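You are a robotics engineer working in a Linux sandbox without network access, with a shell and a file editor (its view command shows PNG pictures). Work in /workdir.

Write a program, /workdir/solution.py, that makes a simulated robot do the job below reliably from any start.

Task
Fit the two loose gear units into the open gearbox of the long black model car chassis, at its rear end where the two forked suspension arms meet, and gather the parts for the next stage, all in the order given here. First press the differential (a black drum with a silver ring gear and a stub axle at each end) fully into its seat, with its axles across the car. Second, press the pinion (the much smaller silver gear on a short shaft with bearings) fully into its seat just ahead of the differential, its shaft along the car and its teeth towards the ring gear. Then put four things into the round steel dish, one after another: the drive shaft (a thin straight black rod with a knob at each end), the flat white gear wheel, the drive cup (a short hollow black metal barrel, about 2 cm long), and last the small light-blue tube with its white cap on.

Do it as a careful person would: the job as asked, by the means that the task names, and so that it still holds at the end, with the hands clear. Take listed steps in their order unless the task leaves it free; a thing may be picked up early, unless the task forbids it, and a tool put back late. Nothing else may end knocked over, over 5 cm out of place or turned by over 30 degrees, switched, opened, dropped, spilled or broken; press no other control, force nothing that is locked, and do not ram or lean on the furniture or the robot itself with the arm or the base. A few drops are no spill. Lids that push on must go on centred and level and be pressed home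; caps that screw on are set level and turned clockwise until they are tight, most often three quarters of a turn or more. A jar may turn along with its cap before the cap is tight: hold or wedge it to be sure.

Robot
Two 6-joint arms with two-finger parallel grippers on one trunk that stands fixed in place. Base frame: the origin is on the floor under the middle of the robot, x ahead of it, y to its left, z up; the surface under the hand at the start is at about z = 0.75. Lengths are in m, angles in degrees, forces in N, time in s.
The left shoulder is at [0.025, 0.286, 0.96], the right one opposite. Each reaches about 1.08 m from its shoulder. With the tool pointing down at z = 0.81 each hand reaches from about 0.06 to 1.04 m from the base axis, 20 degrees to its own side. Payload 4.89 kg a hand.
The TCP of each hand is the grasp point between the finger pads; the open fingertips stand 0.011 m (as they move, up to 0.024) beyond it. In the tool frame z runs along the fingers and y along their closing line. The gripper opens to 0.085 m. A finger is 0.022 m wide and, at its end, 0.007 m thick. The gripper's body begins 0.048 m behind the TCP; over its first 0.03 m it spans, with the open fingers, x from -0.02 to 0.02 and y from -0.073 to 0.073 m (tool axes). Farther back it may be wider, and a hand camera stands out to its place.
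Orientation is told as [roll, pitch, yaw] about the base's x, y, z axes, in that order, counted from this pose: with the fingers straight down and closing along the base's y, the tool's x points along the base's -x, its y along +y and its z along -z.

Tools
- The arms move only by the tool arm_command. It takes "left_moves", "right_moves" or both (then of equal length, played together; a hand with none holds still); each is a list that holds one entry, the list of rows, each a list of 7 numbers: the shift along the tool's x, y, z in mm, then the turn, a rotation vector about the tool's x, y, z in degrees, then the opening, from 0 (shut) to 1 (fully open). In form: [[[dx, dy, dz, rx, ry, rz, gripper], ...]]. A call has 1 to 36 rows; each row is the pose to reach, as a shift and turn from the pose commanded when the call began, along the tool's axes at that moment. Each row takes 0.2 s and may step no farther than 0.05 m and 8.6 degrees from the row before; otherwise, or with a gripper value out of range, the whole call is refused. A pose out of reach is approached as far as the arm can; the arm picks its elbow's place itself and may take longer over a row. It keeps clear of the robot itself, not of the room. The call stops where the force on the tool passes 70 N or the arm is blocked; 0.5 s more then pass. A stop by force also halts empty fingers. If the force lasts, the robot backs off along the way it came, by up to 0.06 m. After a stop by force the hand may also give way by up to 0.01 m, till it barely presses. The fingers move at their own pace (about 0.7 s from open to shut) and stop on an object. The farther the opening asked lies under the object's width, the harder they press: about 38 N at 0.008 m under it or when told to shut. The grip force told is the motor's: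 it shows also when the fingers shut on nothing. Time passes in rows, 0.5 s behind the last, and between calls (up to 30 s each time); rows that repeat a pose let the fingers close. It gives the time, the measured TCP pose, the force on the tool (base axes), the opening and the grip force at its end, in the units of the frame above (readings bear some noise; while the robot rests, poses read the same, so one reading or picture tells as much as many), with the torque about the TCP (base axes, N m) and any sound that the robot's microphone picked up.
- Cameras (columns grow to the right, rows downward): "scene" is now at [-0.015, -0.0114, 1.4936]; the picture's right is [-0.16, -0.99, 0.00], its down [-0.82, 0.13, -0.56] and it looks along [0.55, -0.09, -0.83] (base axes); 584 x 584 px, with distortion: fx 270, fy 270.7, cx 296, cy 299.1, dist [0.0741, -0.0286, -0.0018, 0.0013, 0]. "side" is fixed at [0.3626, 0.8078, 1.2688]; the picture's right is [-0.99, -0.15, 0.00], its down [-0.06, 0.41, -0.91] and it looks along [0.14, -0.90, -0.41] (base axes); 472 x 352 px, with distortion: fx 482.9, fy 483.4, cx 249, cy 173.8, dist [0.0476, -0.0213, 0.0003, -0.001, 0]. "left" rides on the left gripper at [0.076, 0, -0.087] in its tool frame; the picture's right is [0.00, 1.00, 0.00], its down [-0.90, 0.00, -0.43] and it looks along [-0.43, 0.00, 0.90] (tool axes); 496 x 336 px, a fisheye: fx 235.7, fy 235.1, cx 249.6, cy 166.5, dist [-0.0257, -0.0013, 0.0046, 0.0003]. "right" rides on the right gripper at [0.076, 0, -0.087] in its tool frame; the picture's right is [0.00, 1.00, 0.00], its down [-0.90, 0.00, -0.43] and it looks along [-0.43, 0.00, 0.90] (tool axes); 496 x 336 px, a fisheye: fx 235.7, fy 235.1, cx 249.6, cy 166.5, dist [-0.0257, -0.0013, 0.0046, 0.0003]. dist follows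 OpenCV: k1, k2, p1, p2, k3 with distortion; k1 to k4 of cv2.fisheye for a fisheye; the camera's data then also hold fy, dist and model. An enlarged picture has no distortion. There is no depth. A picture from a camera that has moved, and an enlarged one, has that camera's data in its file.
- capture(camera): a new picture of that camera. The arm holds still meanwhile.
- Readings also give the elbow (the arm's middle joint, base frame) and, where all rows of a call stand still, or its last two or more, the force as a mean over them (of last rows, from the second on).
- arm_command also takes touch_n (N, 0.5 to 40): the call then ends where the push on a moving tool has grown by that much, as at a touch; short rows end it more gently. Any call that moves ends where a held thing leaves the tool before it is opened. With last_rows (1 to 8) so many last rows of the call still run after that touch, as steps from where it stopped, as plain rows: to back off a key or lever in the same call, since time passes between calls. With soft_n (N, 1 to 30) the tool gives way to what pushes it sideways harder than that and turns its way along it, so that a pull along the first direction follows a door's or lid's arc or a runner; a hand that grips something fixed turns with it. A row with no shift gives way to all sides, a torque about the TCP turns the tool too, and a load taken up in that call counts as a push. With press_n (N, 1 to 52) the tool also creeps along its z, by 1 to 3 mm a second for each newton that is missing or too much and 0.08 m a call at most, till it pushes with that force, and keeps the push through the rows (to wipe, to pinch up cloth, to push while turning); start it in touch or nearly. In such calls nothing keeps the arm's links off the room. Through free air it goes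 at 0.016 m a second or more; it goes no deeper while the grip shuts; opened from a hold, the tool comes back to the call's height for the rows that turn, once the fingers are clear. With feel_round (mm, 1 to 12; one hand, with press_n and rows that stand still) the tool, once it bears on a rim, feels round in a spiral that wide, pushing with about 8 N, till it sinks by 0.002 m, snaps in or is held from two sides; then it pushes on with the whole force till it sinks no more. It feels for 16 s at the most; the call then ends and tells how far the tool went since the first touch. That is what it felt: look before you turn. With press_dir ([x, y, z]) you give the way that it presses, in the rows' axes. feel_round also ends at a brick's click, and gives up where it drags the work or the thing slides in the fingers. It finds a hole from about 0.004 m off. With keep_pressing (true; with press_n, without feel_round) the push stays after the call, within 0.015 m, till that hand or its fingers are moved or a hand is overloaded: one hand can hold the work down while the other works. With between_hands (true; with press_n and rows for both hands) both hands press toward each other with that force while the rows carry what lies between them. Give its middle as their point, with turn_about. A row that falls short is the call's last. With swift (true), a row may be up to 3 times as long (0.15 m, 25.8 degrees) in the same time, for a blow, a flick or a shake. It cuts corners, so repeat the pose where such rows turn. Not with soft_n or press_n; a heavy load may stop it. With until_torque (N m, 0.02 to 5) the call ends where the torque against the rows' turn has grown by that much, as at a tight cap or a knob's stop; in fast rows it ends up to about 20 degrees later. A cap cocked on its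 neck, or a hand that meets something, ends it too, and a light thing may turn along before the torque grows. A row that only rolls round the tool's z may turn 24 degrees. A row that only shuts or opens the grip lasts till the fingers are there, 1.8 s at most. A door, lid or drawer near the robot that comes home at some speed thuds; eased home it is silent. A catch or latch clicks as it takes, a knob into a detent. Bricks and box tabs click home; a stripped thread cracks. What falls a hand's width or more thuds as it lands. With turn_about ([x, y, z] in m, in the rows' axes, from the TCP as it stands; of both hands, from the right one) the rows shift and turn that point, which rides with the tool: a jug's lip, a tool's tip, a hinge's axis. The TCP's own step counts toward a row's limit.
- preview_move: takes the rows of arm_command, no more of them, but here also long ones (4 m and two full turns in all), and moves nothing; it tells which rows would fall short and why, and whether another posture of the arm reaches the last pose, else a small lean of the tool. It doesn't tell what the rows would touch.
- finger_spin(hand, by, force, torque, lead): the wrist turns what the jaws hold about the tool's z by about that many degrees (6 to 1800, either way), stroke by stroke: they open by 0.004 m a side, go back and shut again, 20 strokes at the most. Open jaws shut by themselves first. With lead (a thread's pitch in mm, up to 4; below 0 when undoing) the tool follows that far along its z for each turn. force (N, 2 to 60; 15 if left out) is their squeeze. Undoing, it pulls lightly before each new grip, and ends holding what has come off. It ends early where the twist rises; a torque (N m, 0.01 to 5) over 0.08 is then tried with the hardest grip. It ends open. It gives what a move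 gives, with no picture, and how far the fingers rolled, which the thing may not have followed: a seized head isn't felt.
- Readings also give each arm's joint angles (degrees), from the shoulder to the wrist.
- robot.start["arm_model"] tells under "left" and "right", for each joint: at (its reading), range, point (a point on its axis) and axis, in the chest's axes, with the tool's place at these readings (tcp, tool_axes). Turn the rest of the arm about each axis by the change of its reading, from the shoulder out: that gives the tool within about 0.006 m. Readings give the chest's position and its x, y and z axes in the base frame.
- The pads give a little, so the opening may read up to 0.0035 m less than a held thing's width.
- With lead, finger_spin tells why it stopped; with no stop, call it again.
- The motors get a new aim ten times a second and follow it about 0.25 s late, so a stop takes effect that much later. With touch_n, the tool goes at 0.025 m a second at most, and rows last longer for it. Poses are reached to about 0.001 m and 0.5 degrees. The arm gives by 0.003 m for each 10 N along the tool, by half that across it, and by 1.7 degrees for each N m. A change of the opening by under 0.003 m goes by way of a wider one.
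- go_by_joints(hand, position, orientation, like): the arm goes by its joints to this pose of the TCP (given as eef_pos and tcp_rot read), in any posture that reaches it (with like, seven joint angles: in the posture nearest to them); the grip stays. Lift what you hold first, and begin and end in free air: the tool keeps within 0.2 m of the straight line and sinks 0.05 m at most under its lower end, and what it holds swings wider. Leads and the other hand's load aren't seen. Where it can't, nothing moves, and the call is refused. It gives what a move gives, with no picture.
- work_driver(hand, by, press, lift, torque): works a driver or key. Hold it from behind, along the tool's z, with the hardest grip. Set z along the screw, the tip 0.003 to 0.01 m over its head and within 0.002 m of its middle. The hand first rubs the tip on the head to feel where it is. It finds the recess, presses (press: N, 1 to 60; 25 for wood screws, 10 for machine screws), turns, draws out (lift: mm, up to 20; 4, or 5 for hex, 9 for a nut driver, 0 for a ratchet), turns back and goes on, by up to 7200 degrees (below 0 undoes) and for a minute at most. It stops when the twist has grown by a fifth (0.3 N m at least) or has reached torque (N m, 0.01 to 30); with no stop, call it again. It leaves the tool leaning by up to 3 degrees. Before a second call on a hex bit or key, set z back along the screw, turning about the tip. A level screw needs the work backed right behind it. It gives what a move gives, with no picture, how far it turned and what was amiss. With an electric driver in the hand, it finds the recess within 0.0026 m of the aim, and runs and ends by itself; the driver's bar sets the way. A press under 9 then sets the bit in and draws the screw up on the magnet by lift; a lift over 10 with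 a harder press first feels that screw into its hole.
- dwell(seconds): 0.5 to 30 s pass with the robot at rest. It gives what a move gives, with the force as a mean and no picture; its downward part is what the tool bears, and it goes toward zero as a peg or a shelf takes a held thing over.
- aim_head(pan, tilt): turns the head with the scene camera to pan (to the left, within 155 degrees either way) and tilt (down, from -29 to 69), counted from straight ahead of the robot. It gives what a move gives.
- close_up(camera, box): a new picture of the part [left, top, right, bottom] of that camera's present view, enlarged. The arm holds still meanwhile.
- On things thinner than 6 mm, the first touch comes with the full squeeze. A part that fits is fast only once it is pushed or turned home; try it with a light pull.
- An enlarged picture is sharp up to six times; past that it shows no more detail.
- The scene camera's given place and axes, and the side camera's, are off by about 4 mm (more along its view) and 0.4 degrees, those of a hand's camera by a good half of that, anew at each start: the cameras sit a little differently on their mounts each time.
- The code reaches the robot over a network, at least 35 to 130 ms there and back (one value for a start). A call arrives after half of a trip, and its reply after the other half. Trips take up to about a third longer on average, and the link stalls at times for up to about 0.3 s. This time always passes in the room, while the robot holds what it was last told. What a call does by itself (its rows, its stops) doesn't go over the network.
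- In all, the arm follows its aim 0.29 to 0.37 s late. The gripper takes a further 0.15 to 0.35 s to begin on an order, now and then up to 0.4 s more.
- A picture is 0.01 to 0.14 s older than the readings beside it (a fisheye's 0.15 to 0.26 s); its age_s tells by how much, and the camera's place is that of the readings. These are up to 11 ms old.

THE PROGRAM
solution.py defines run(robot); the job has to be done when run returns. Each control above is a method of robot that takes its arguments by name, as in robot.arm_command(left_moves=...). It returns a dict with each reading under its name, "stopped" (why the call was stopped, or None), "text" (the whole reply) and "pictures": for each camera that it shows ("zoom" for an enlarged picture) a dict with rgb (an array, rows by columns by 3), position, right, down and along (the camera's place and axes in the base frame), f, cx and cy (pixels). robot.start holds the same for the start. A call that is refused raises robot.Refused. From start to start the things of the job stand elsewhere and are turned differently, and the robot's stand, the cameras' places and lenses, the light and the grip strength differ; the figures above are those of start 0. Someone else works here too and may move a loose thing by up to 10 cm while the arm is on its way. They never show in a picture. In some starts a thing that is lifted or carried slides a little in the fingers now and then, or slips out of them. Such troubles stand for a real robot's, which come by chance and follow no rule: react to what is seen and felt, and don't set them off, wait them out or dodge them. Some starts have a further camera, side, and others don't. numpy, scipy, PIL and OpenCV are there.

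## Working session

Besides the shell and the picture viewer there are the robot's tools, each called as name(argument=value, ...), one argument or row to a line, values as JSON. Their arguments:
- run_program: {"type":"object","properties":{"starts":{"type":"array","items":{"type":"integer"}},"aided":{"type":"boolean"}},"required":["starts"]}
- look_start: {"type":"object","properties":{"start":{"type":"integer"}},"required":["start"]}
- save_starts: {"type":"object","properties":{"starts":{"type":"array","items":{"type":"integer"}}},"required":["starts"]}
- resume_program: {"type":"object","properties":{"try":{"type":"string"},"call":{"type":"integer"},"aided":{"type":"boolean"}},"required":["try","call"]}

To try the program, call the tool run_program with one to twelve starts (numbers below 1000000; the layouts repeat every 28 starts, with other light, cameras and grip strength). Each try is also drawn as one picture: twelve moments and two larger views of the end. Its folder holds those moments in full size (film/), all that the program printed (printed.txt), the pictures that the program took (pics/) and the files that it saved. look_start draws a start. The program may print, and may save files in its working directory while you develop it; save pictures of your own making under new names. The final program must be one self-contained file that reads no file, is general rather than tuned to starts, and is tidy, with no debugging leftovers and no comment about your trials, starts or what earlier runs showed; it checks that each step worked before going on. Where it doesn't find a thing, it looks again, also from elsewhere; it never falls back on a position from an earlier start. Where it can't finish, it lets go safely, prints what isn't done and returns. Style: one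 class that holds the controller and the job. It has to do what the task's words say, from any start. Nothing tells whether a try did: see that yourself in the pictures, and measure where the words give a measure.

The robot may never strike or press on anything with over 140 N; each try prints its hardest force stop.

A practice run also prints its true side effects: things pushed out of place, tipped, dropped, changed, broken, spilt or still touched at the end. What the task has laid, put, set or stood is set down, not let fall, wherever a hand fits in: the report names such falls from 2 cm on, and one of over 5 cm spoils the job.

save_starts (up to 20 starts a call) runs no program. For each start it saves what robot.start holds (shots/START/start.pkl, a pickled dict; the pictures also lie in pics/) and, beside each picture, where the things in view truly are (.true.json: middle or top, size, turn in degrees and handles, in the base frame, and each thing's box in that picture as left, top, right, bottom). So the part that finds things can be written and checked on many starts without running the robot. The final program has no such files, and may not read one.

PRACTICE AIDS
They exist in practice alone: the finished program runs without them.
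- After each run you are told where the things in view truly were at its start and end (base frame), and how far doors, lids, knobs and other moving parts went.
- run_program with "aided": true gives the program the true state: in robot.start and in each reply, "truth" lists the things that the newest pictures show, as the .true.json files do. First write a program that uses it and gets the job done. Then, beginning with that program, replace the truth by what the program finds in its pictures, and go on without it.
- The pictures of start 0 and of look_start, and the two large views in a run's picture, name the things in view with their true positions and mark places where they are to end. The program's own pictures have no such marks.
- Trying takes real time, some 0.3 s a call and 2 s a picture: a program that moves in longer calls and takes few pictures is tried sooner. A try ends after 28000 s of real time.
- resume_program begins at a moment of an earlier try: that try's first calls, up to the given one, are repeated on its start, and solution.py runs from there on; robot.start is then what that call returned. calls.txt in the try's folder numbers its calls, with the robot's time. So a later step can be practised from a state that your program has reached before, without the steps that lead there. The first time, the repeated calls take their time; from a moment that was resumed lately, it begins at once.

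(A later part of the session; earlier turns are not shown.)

```bash
cd /workdir; cat dev/e6.py; cat dev/e7.py; cat dev/mont.py; ls runs/009_start1 runs/009_start1/*/ | head -120
```

```text
CASES={-8.3:((0,0),0,-0.0012,0.0012),-16.3:((0,0),0,-0.0022,-0.0012),-1.0:((0,0),0,0.0012,-0.0022),5.0:((0.05,0.05),18,0,0)}
def press(b,P,R):
    b.go(P+UP*0.006,R,step=0.01)
    b.go(P-UP*0.006,R,step=0.0005,touch_n=8,fine=False); b.say('press')
    b.go(P+UP*0.03,R,step=0.005,fine=False)
def run(robot):
    b=X(robot)
    (ox,oy),lean,ed,ep=CASES[robot.start['head pan, tilt'][0]]; O=np.array([ox,oy,0]); print(lean,ed,ep)
    RG=Rz(0.72); G=O+np.array([0.89269,-0.0359,0.7817])+RG@[0,0.001,0]
    b.move('left',[0.4,0.5,1.0])
    t=17; D=O+np.array([0.6140,-0.1,0.7643]); RD=Ry(-t)
    L=Ry(-lean); Rrel=L@R0; q=np.array([-0.007,0,-0.003])+L@UP*tip(0.024)
    b.go(D+RD@(q+L@UP*0.04),RD@Rrel,grip=0.045/0.085,fine=False)
    b.go(D+RD@q,RD@Rrel,step=0.01); b.say('at')
    b.jaws(0)
    b.look('a1',D,names=['differential'])
    b.go(D+RD@q+UP*0.03,RD@Rrel,step=0.01,fine=False); b.say('up')
    b.look('a1b',D+UP*0.03,names=['differential'])
    q=q+[ed,0,0]
    b.go(G+RG@q+UP*0.03-[0.15,0,0],RG@Rrel,step=0.02,fine=False)
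    b.go(G+RG@q+UP*0.025,RG@Rrel,step=0.02); b.say('over')
    b.look('a2',G+UP*0.02,80,names=['differential'])
    b.go(G+RG@q+UP*0.009,None,step=0.002); b.say('low')
    b.go(G+RG@q,None,step=0.0005,touch_n=2,fine=False); b.say('touch')
    b.look('a3',G,names=['differential'])
    b.jaws(0.032)
    b.go(G+L@UP*0.06,RG@Rrel,step=0.01,fine=False)
    b.look('a5',G,names=['differential','model car chassis'])
    b.jaws(0)
    press(b,G+UP*0.017+RG@[0.008,0,0]+RG@L@UP*0.024,RG@Rrel)
    b.jaws(0.06)
    b.look('a6',G,names=['differential','model car chassis'])
    N=['pinion in its bearings','model car chassis']
    P=O+np.array([0.6,-0.0002,0.7557]); S=G+RG@[-0.0008,-0.026+ep,0]
    Rrel=Rz(90)@R0; q=np.array([0,-0.006,-0.003])+UP*tip(0.0115)
    b.go(G+[-0.15,0,0.08],fine=False)
    b.go(P+q+UP*0.06,Rrel,grip=0.03/0.085,fine=False)
    b.go(P+q,Rrel,step=0.01); b.say('at')
    b.jaws(0)
    b.go(P+q+UP*0.05,L@Rrel,step=0.01,fine=False)
    RG=RG@L
    b.go(S+RG@q+UP*0.025,RG@Rrel,step=0.02); b.say('over')
    b.go(S+RG@q+UP*0.009,None,step=0.002); b.say('low')
    b.go(S+RG@q,None,step=0.0005,touch_n=2,fine=False); b.say('touch')
    b.look('b3',S,names=N)
    b.jaws(0.018)
    b.go(S+L@UP*0.06,RG@Rrel,step=0.01,fine=False)
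    b.look('b5',S,names=N)
    b.jaws(0)
    press(b,S+RG@[0,-0.006,0.024+0.0057],RG@Rrel)
    b.jaws(0.06)
    b.look('b6',S,names=N)
def run(robot):
    b=X(robot)
    T={t['name']:t for t in robot.start['truth']}
    b.move('left',[0.45,0.55,1.0]); b.move('right',[0.45,-0.58,1.0])
    o=robot.aim_head(pan=-5,tilt=50); b.dwell()
    p=b.cap('scene','head')
    k=0
    for x in(0.38,0.8):
        for y in(-0.4,-0.07,0.26):
            b.zoom('scene',p,[x,y,0.75],72 if x<0.5 else 58,f'head{k}'); k+=1
    json.dump(b.truth,open('head.json','w'))
    cup=np.array(T['drive cup']['centre'])
    def shot(name,P,rad):
        b.dwell(); h=b.h
        pp,R=b.pose(h); q=dict(robot.start['pictures'][h]); a=np.arctan2(0.4305,0.9026)
        q.update(position=pp+R@[0.0757,0,-0.087],right=R@[0,1,0],down=R@[-np.cos(a),0,-np.sin(a)],along=R@[-np.sin(a),0,np.cos(a)])
        b.zoom(h,q,P,max(41,min(165,int(235*np.arctan(rad/np.linalg.norm(q['position']-P))))),name)
        json.dump(b.truth,open(name+'.json','w'))
    for h,L in(('right',[('diff',cup+[-0.19,-0.182,0.008],0.045),('pinion',cup+[-0.204,-0.082,0],0.025),('shaft','drive shaft',0.045),('dish','steel parts dish',0.07)]),('left',[('gear','spur gear',0.025),('cup','drive cup',0.025),('tube','thread lock tube',0.05)])):
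        b.h=h
        for nm,P,rad in L:
            key=P if isinstance(P,str) else None
            if key: P=np.array(T[key]['centre'])
            o=b.go(P+[0.03,0,0.12],rpy2R([0,0,0]),fine=False); b.say(nm)
            shot(nm+'_w',P,0.13)
            if key:
                Q=np.array([t for t in b.truth if t['name']==key][0]['centre'])
                if np.linalg.norm(Q-P)>0.002: print('MOVED',key,P,Q)
                P=Q
            b.go(P+[0.0,0,0.065],rpy2R([0,0,20]),fine=False)
            shot(nm+'_t',P,rad)
            if key:
                Q=np.array([t for t in b.truth if t['name']==key][0]['centre'])
                if np.linalg.norm(Q-P)>0.002: print('MOVED2',key,P,Q)
        b.go(np.array([0.45,-0.58 if h=='right' else 0.55,1.0]),rpy2R([0,0,0]),fine=False)
    o=robot.close_up(camera='left',box=[100.5,100,200,150]); print(list(o),o['text'],{k:(v if k!='rgb' else v.shape) for k,v in o['pictures']['zoom'].items()})
    print(' '*1500)
import sys,cv2,numpy as np
def mont(files,out,cols=3,gamma=1.0,scale=1.0,label=True):
    ims=[]
    for f in files:
        im=cv2.imread(f) if isinstance(f,str) else f
        if gamma!=1: im=(255*(im/255.)**gamma).astype(np.uint8)
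        if scale!=1: im=cv2.resize(im,None,fx=scale,fy=scale,interpolation=cv2.INTER_CUBIC if scale>1 else cv2.INTER_AREA)
        im=np.ascontiguousarray(im)
        if label and isinstance(f,str): cv2.putText(im,'/'.join(f.split('/')[-2:])[-28:],(3,14),0,0.45,(0,255,255),1)
        ims.append(im)
    H=max(i.shape[0] for i in ims); W=max(i.shape[1] for i in ims)
    rows=(len(ims)+cols-1)//cols
    M=np.zeros((rows*H,cols*W,3),np.uint8)
    for k,i in enumerate(ims): M[k//cols*H:k//cols*H+i.shape[0],k%cols*W:k%cols*W+i.shape[1]]=i
    cv2.imwrite(out,M)
if __name__=='__main__':
    mont(sys.argv[5:],sys.argv[1],int(sys.argv[2]),float(sys.argv[3]),float(sys.argv[4]))
runs/009_start1:
calls.txt
cup_t.json
cup_t.pkl
cup_t.png
cup_w.json
cup_w.pkl
cup_w.png
diff_t.json
diff_t.pkl
diff_t.png
diff_w.json
diff_w.pkl
diff_w.png
dish_t.json
dish_t.pkl
dish_t.png
dish_w.json
dish_w.pkl
dish_w.png
film
film.png
gear_t.json
gear_t.pkl
gear_t.png
gear_w.json
gear_w.pkl
gear_w.png
head.json
head.pkl
head.png
head0.pkl
head0.png
head1.pkl
head1.png
head2.pkl
head2.png
head3.pkl
head3.png
head4.pkl
head4.png
head5.pkl
head5.png
pics
pinion_t.json
pinion_t.pkl
pinion_t.png
pinion_w.json
pinion_w.pkl
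pinion_w.png
printed.txt
shaft_t.json
shaft_t.pkl
shaft_t.png
shaft_w.json
shaft_w.pkl
shaft_w.png
solution.py
tube_t.json
tube_t.pkl
tube_t.png
tube_w.json
tube_w.pkl
tube_w.png

runs/009_start1/film/:
00_0s.png
01_5s.png
02_7s.png
03_13s.png
04_18s.png
05_24s.png
06_37s.png
07_43s.png
08_49s.png
09_55s.png
10_62s.png
11_62s.png

runs/009_start1/pics/:
000_left.json
000_left.png
000_right.json
000_right.png
000_scene.json
000_scene.png
000_side.json
000_side.png
006_scene.json
006_scene.png
007_zoom.json
007_zoom.png
008_zoom.json
008_zoom.png
009_zoom.json
009_zoom.png
010_zoom.json
010_zoom.png
011_zoom.json
011_zoom.png
012_zoom.json
012_zoom.png
016_zoom.json
016_zoom.png
019_zoom.json
019_zoom.png
023_zoom.json
023_zoom.png
026_zoom.json
026_zoom.png
030_zoom.json
030_zoom.png
033_zoom.json
033_zoom.png
037_zoom.json
037_zoom.png
040_zoom.json
040_zoom.png
046_zoom.json
046_zoom.png
```

```bash
cd /workdir; r=runs/009_start1; python3 dev/mont.py v/a.png 3 1 1 $r/head5.png $r/head4.png $r/head3.png $r/head2.png $r/head1.png $r/head0.png; python3 dev/mont.py v/b.png 4 1 0.8 $r/{diff,pinion,shaft,dish,gear,cup,tube}_t.png $r/head.png
```

```text
(no output)
```

View /workdir/v/a.png

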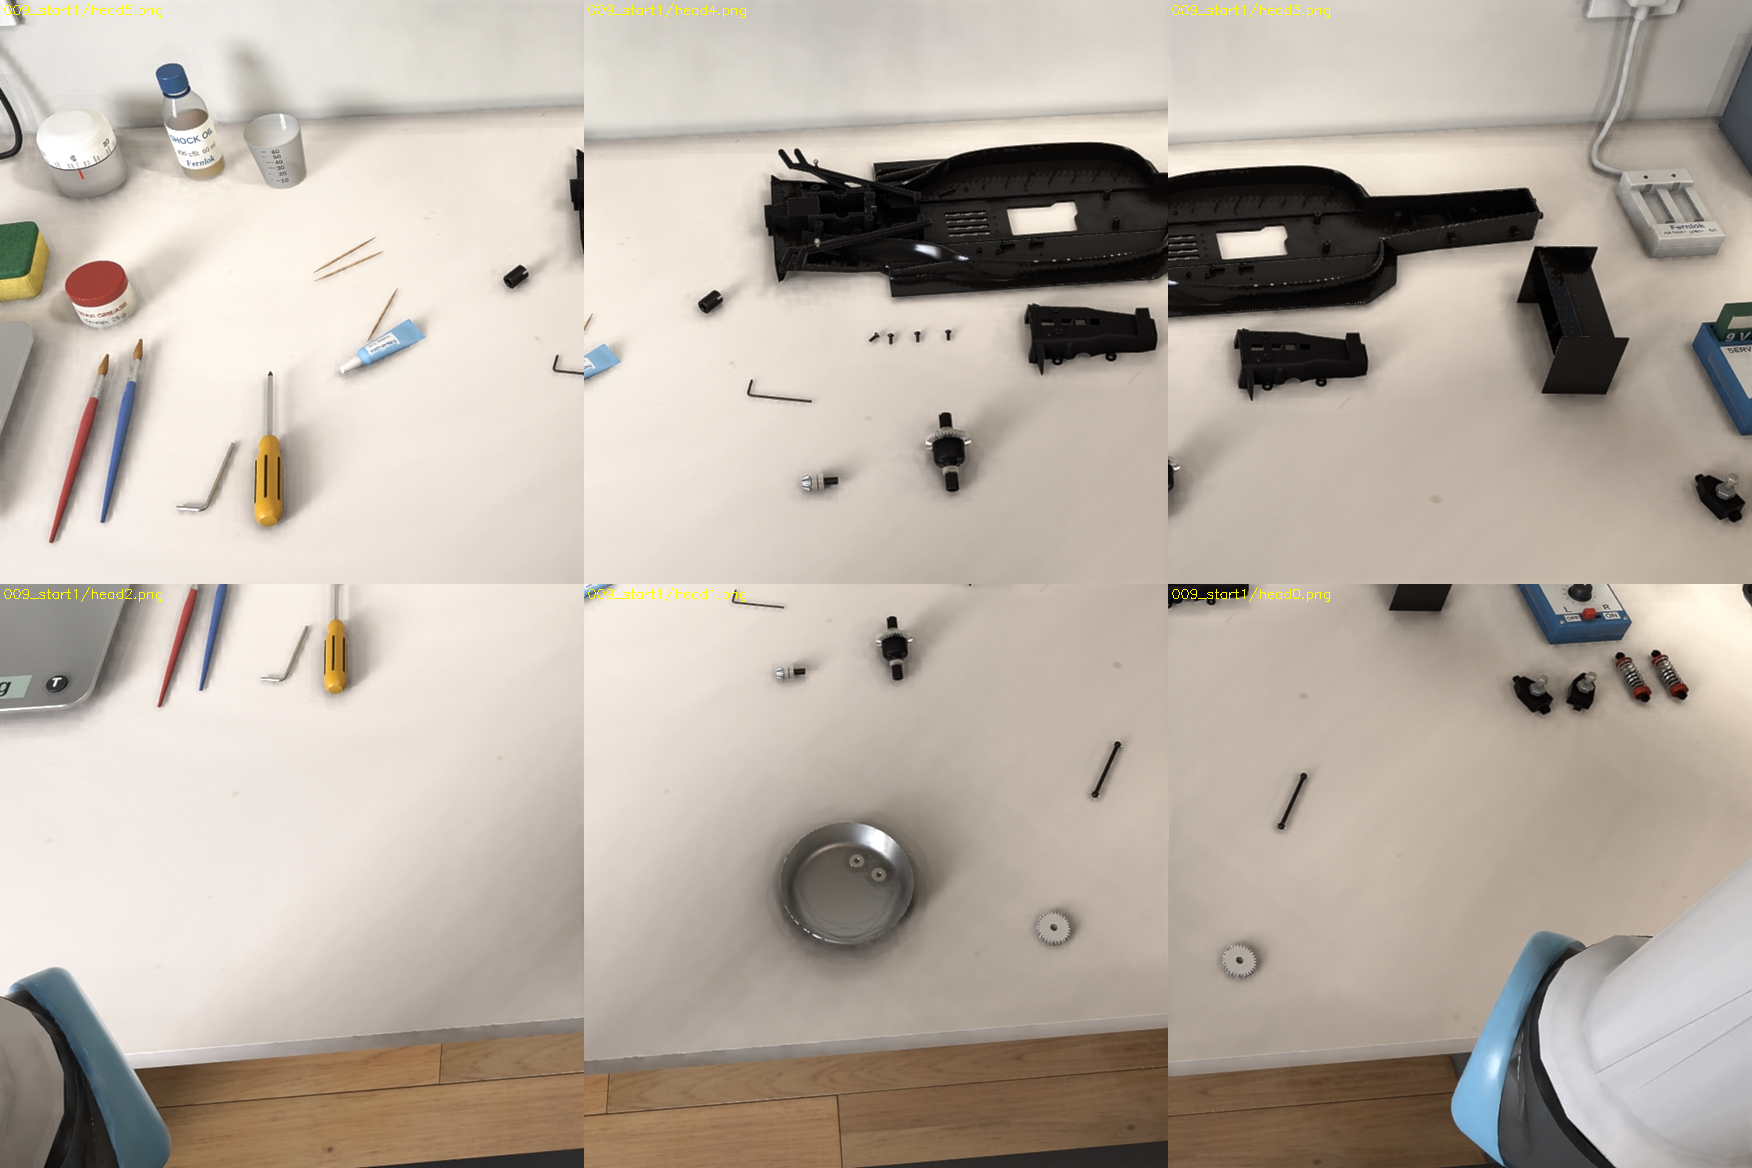

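View /workdir/v/b.png

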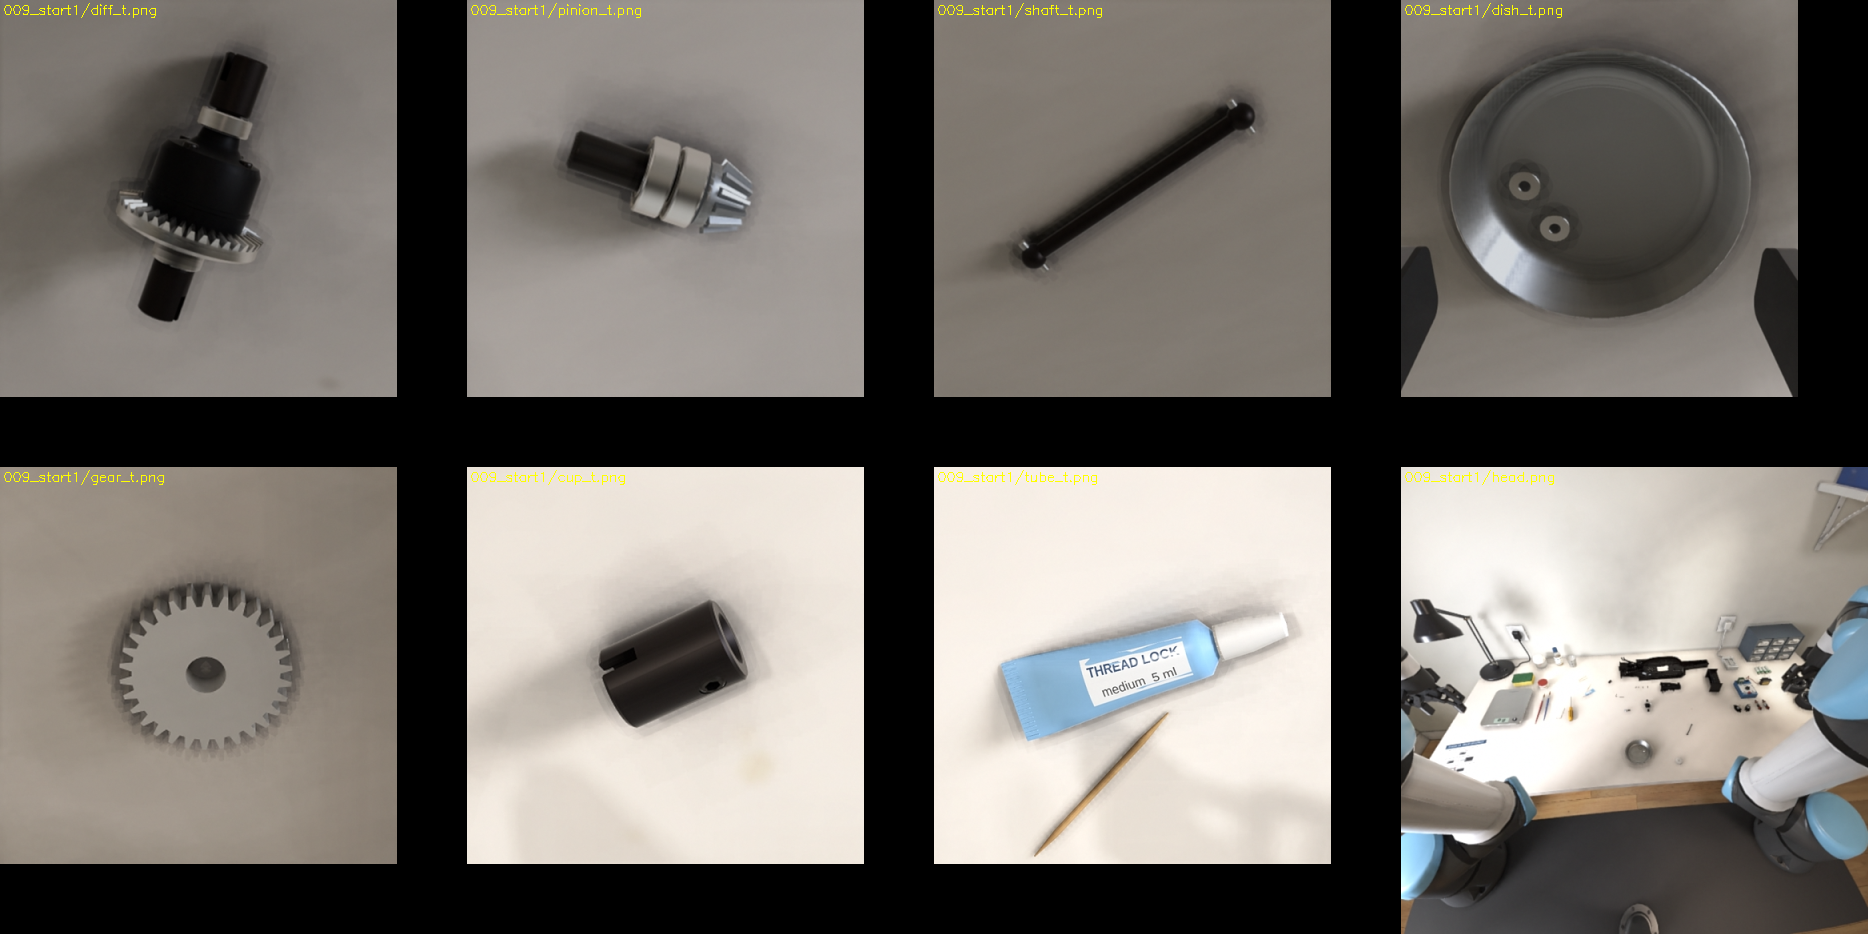

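```bash
cd /workdir; python3 dev/mont.py v/a.png 5 1 0.62 runs/009_start{3,4,8,22,26}/head4.png runs/009_start{3,4,8,22,26}/head1.png;  python3 dev/mont.py v/b.png 5 1 0.6 runs/009_start{3,4,8,22,26}/gear_t.png runs/009_start{3,4,8,22,26}/dish_t.png runs/009_start{3,4,8,22,26}/pinion_t.png runs/009_start{3,4,8,22,26}/tube_t.png
```

```text
(no output)
```

View /workdir/v/a.png

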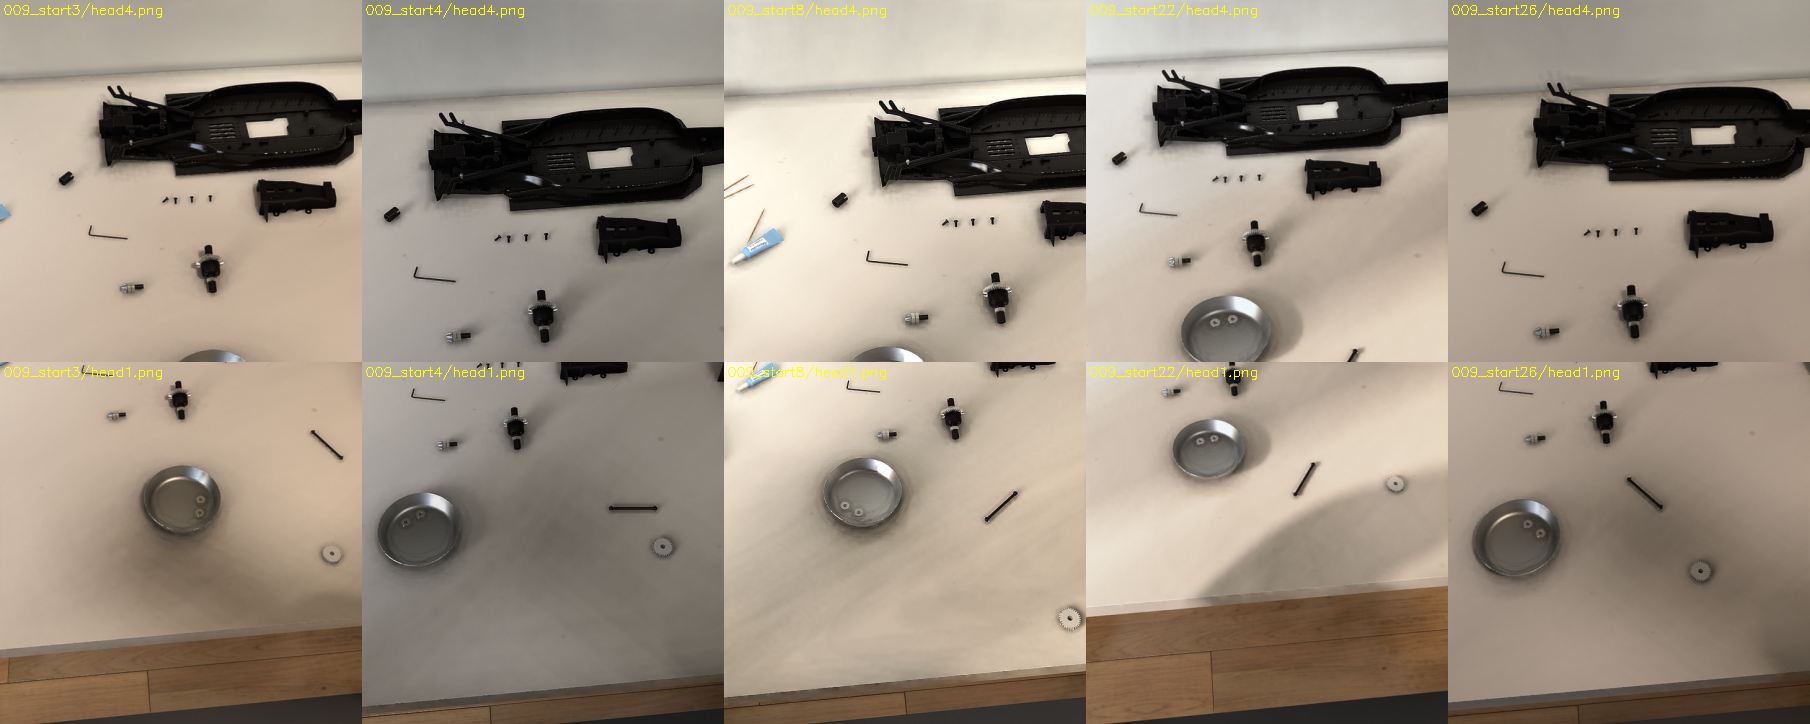

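View /workdir/v/b.png

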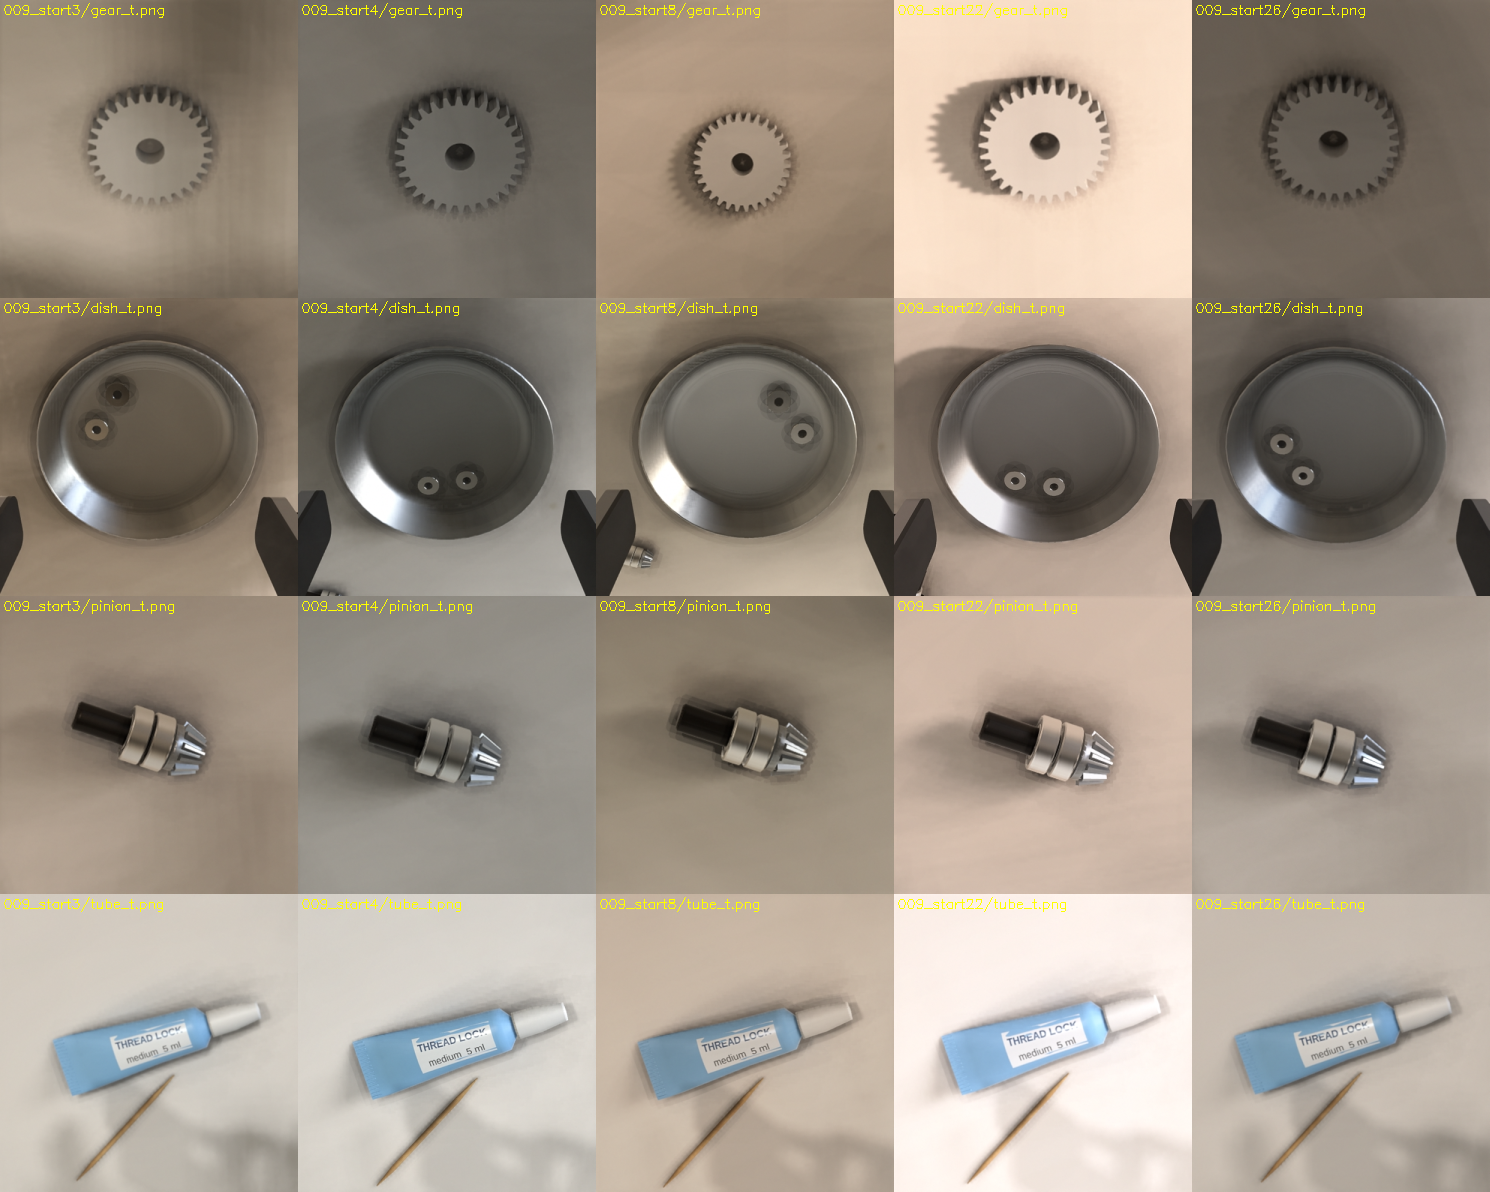

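```bash
cd /workdir; python3 dev/mont.py v/a.png 6 0.7 0.62 runs/008_start1/{a1b,a2,a3,a5,b3,b5}.png runs/008_start22/{a1b,a2,a3,a5,b3,b5}.png runs/008_start5/{a1b,a2,a3,a5,b3,b5}.png; ls runs/005_start0/*.pkl runs/004_start0/*.pkl | xargs -n1 basename | tr '\n' ' '; python3 dev/mont.py v/b.png 3 0.8 1 shots/{1,2,3}/pics/000_right.png shots/{4,5,6}/pics/000_left.png
```

```text
d0.pkl d0z.pkl d1.pkl d1z.pkl d2.pkl d2z.pkl d3.pkl d3z.pkl d4.pkl d4z.pkl d5.pkl d5z.pkl d6.pkl d6z.pkl g0.pkl g0z.pkl g1.pkl g1z.pkl g2.pkl g2z.pkl g3.pkl g3z.pkl g4.pkl g4z.pkl g5.pkl g5z.pkl g6.pkl g6z.pkl g7.pkl g7z.pkl g8.pkl g8z.pkl p0.pkl p0z.pkl p1.pkl p1z.pkl p2.pkl p2z.pkl p3.pkl p3z.pkl p4.pkl p4z.pkl p5.pkl p5z.pkl p6.pkl p6z.pkl f0.pkl f0z.pkl f100.pkl f100z.pkl f15.pkl f15z.pkl f30.pkl f30z.pkl f45.pkl f45z.pkl f60.pkl f60z.pkl f80.pkl f80z.pkl g0.pkl g0z.pkl g1.pkl g10.pkl g10z.pkl g11.pkl g11z.pkl g12.pkl g12z.pkl g13.pkl g13z.pkl g14.pkl g14z.pkl g15.pkl g15z.pkl g1z.pkl g2.pkl g2z.pkl g3.pkl g3z.pkl g4.pkl g4z.pkl g5.pkl g5z.pkl g6.pkl g6z.pkl g7.pkl g7z.pkl g8.pkl g8z.pkl g9.pkl g9z.pkl s0.pkl s100.pkl s30.pkl 
```

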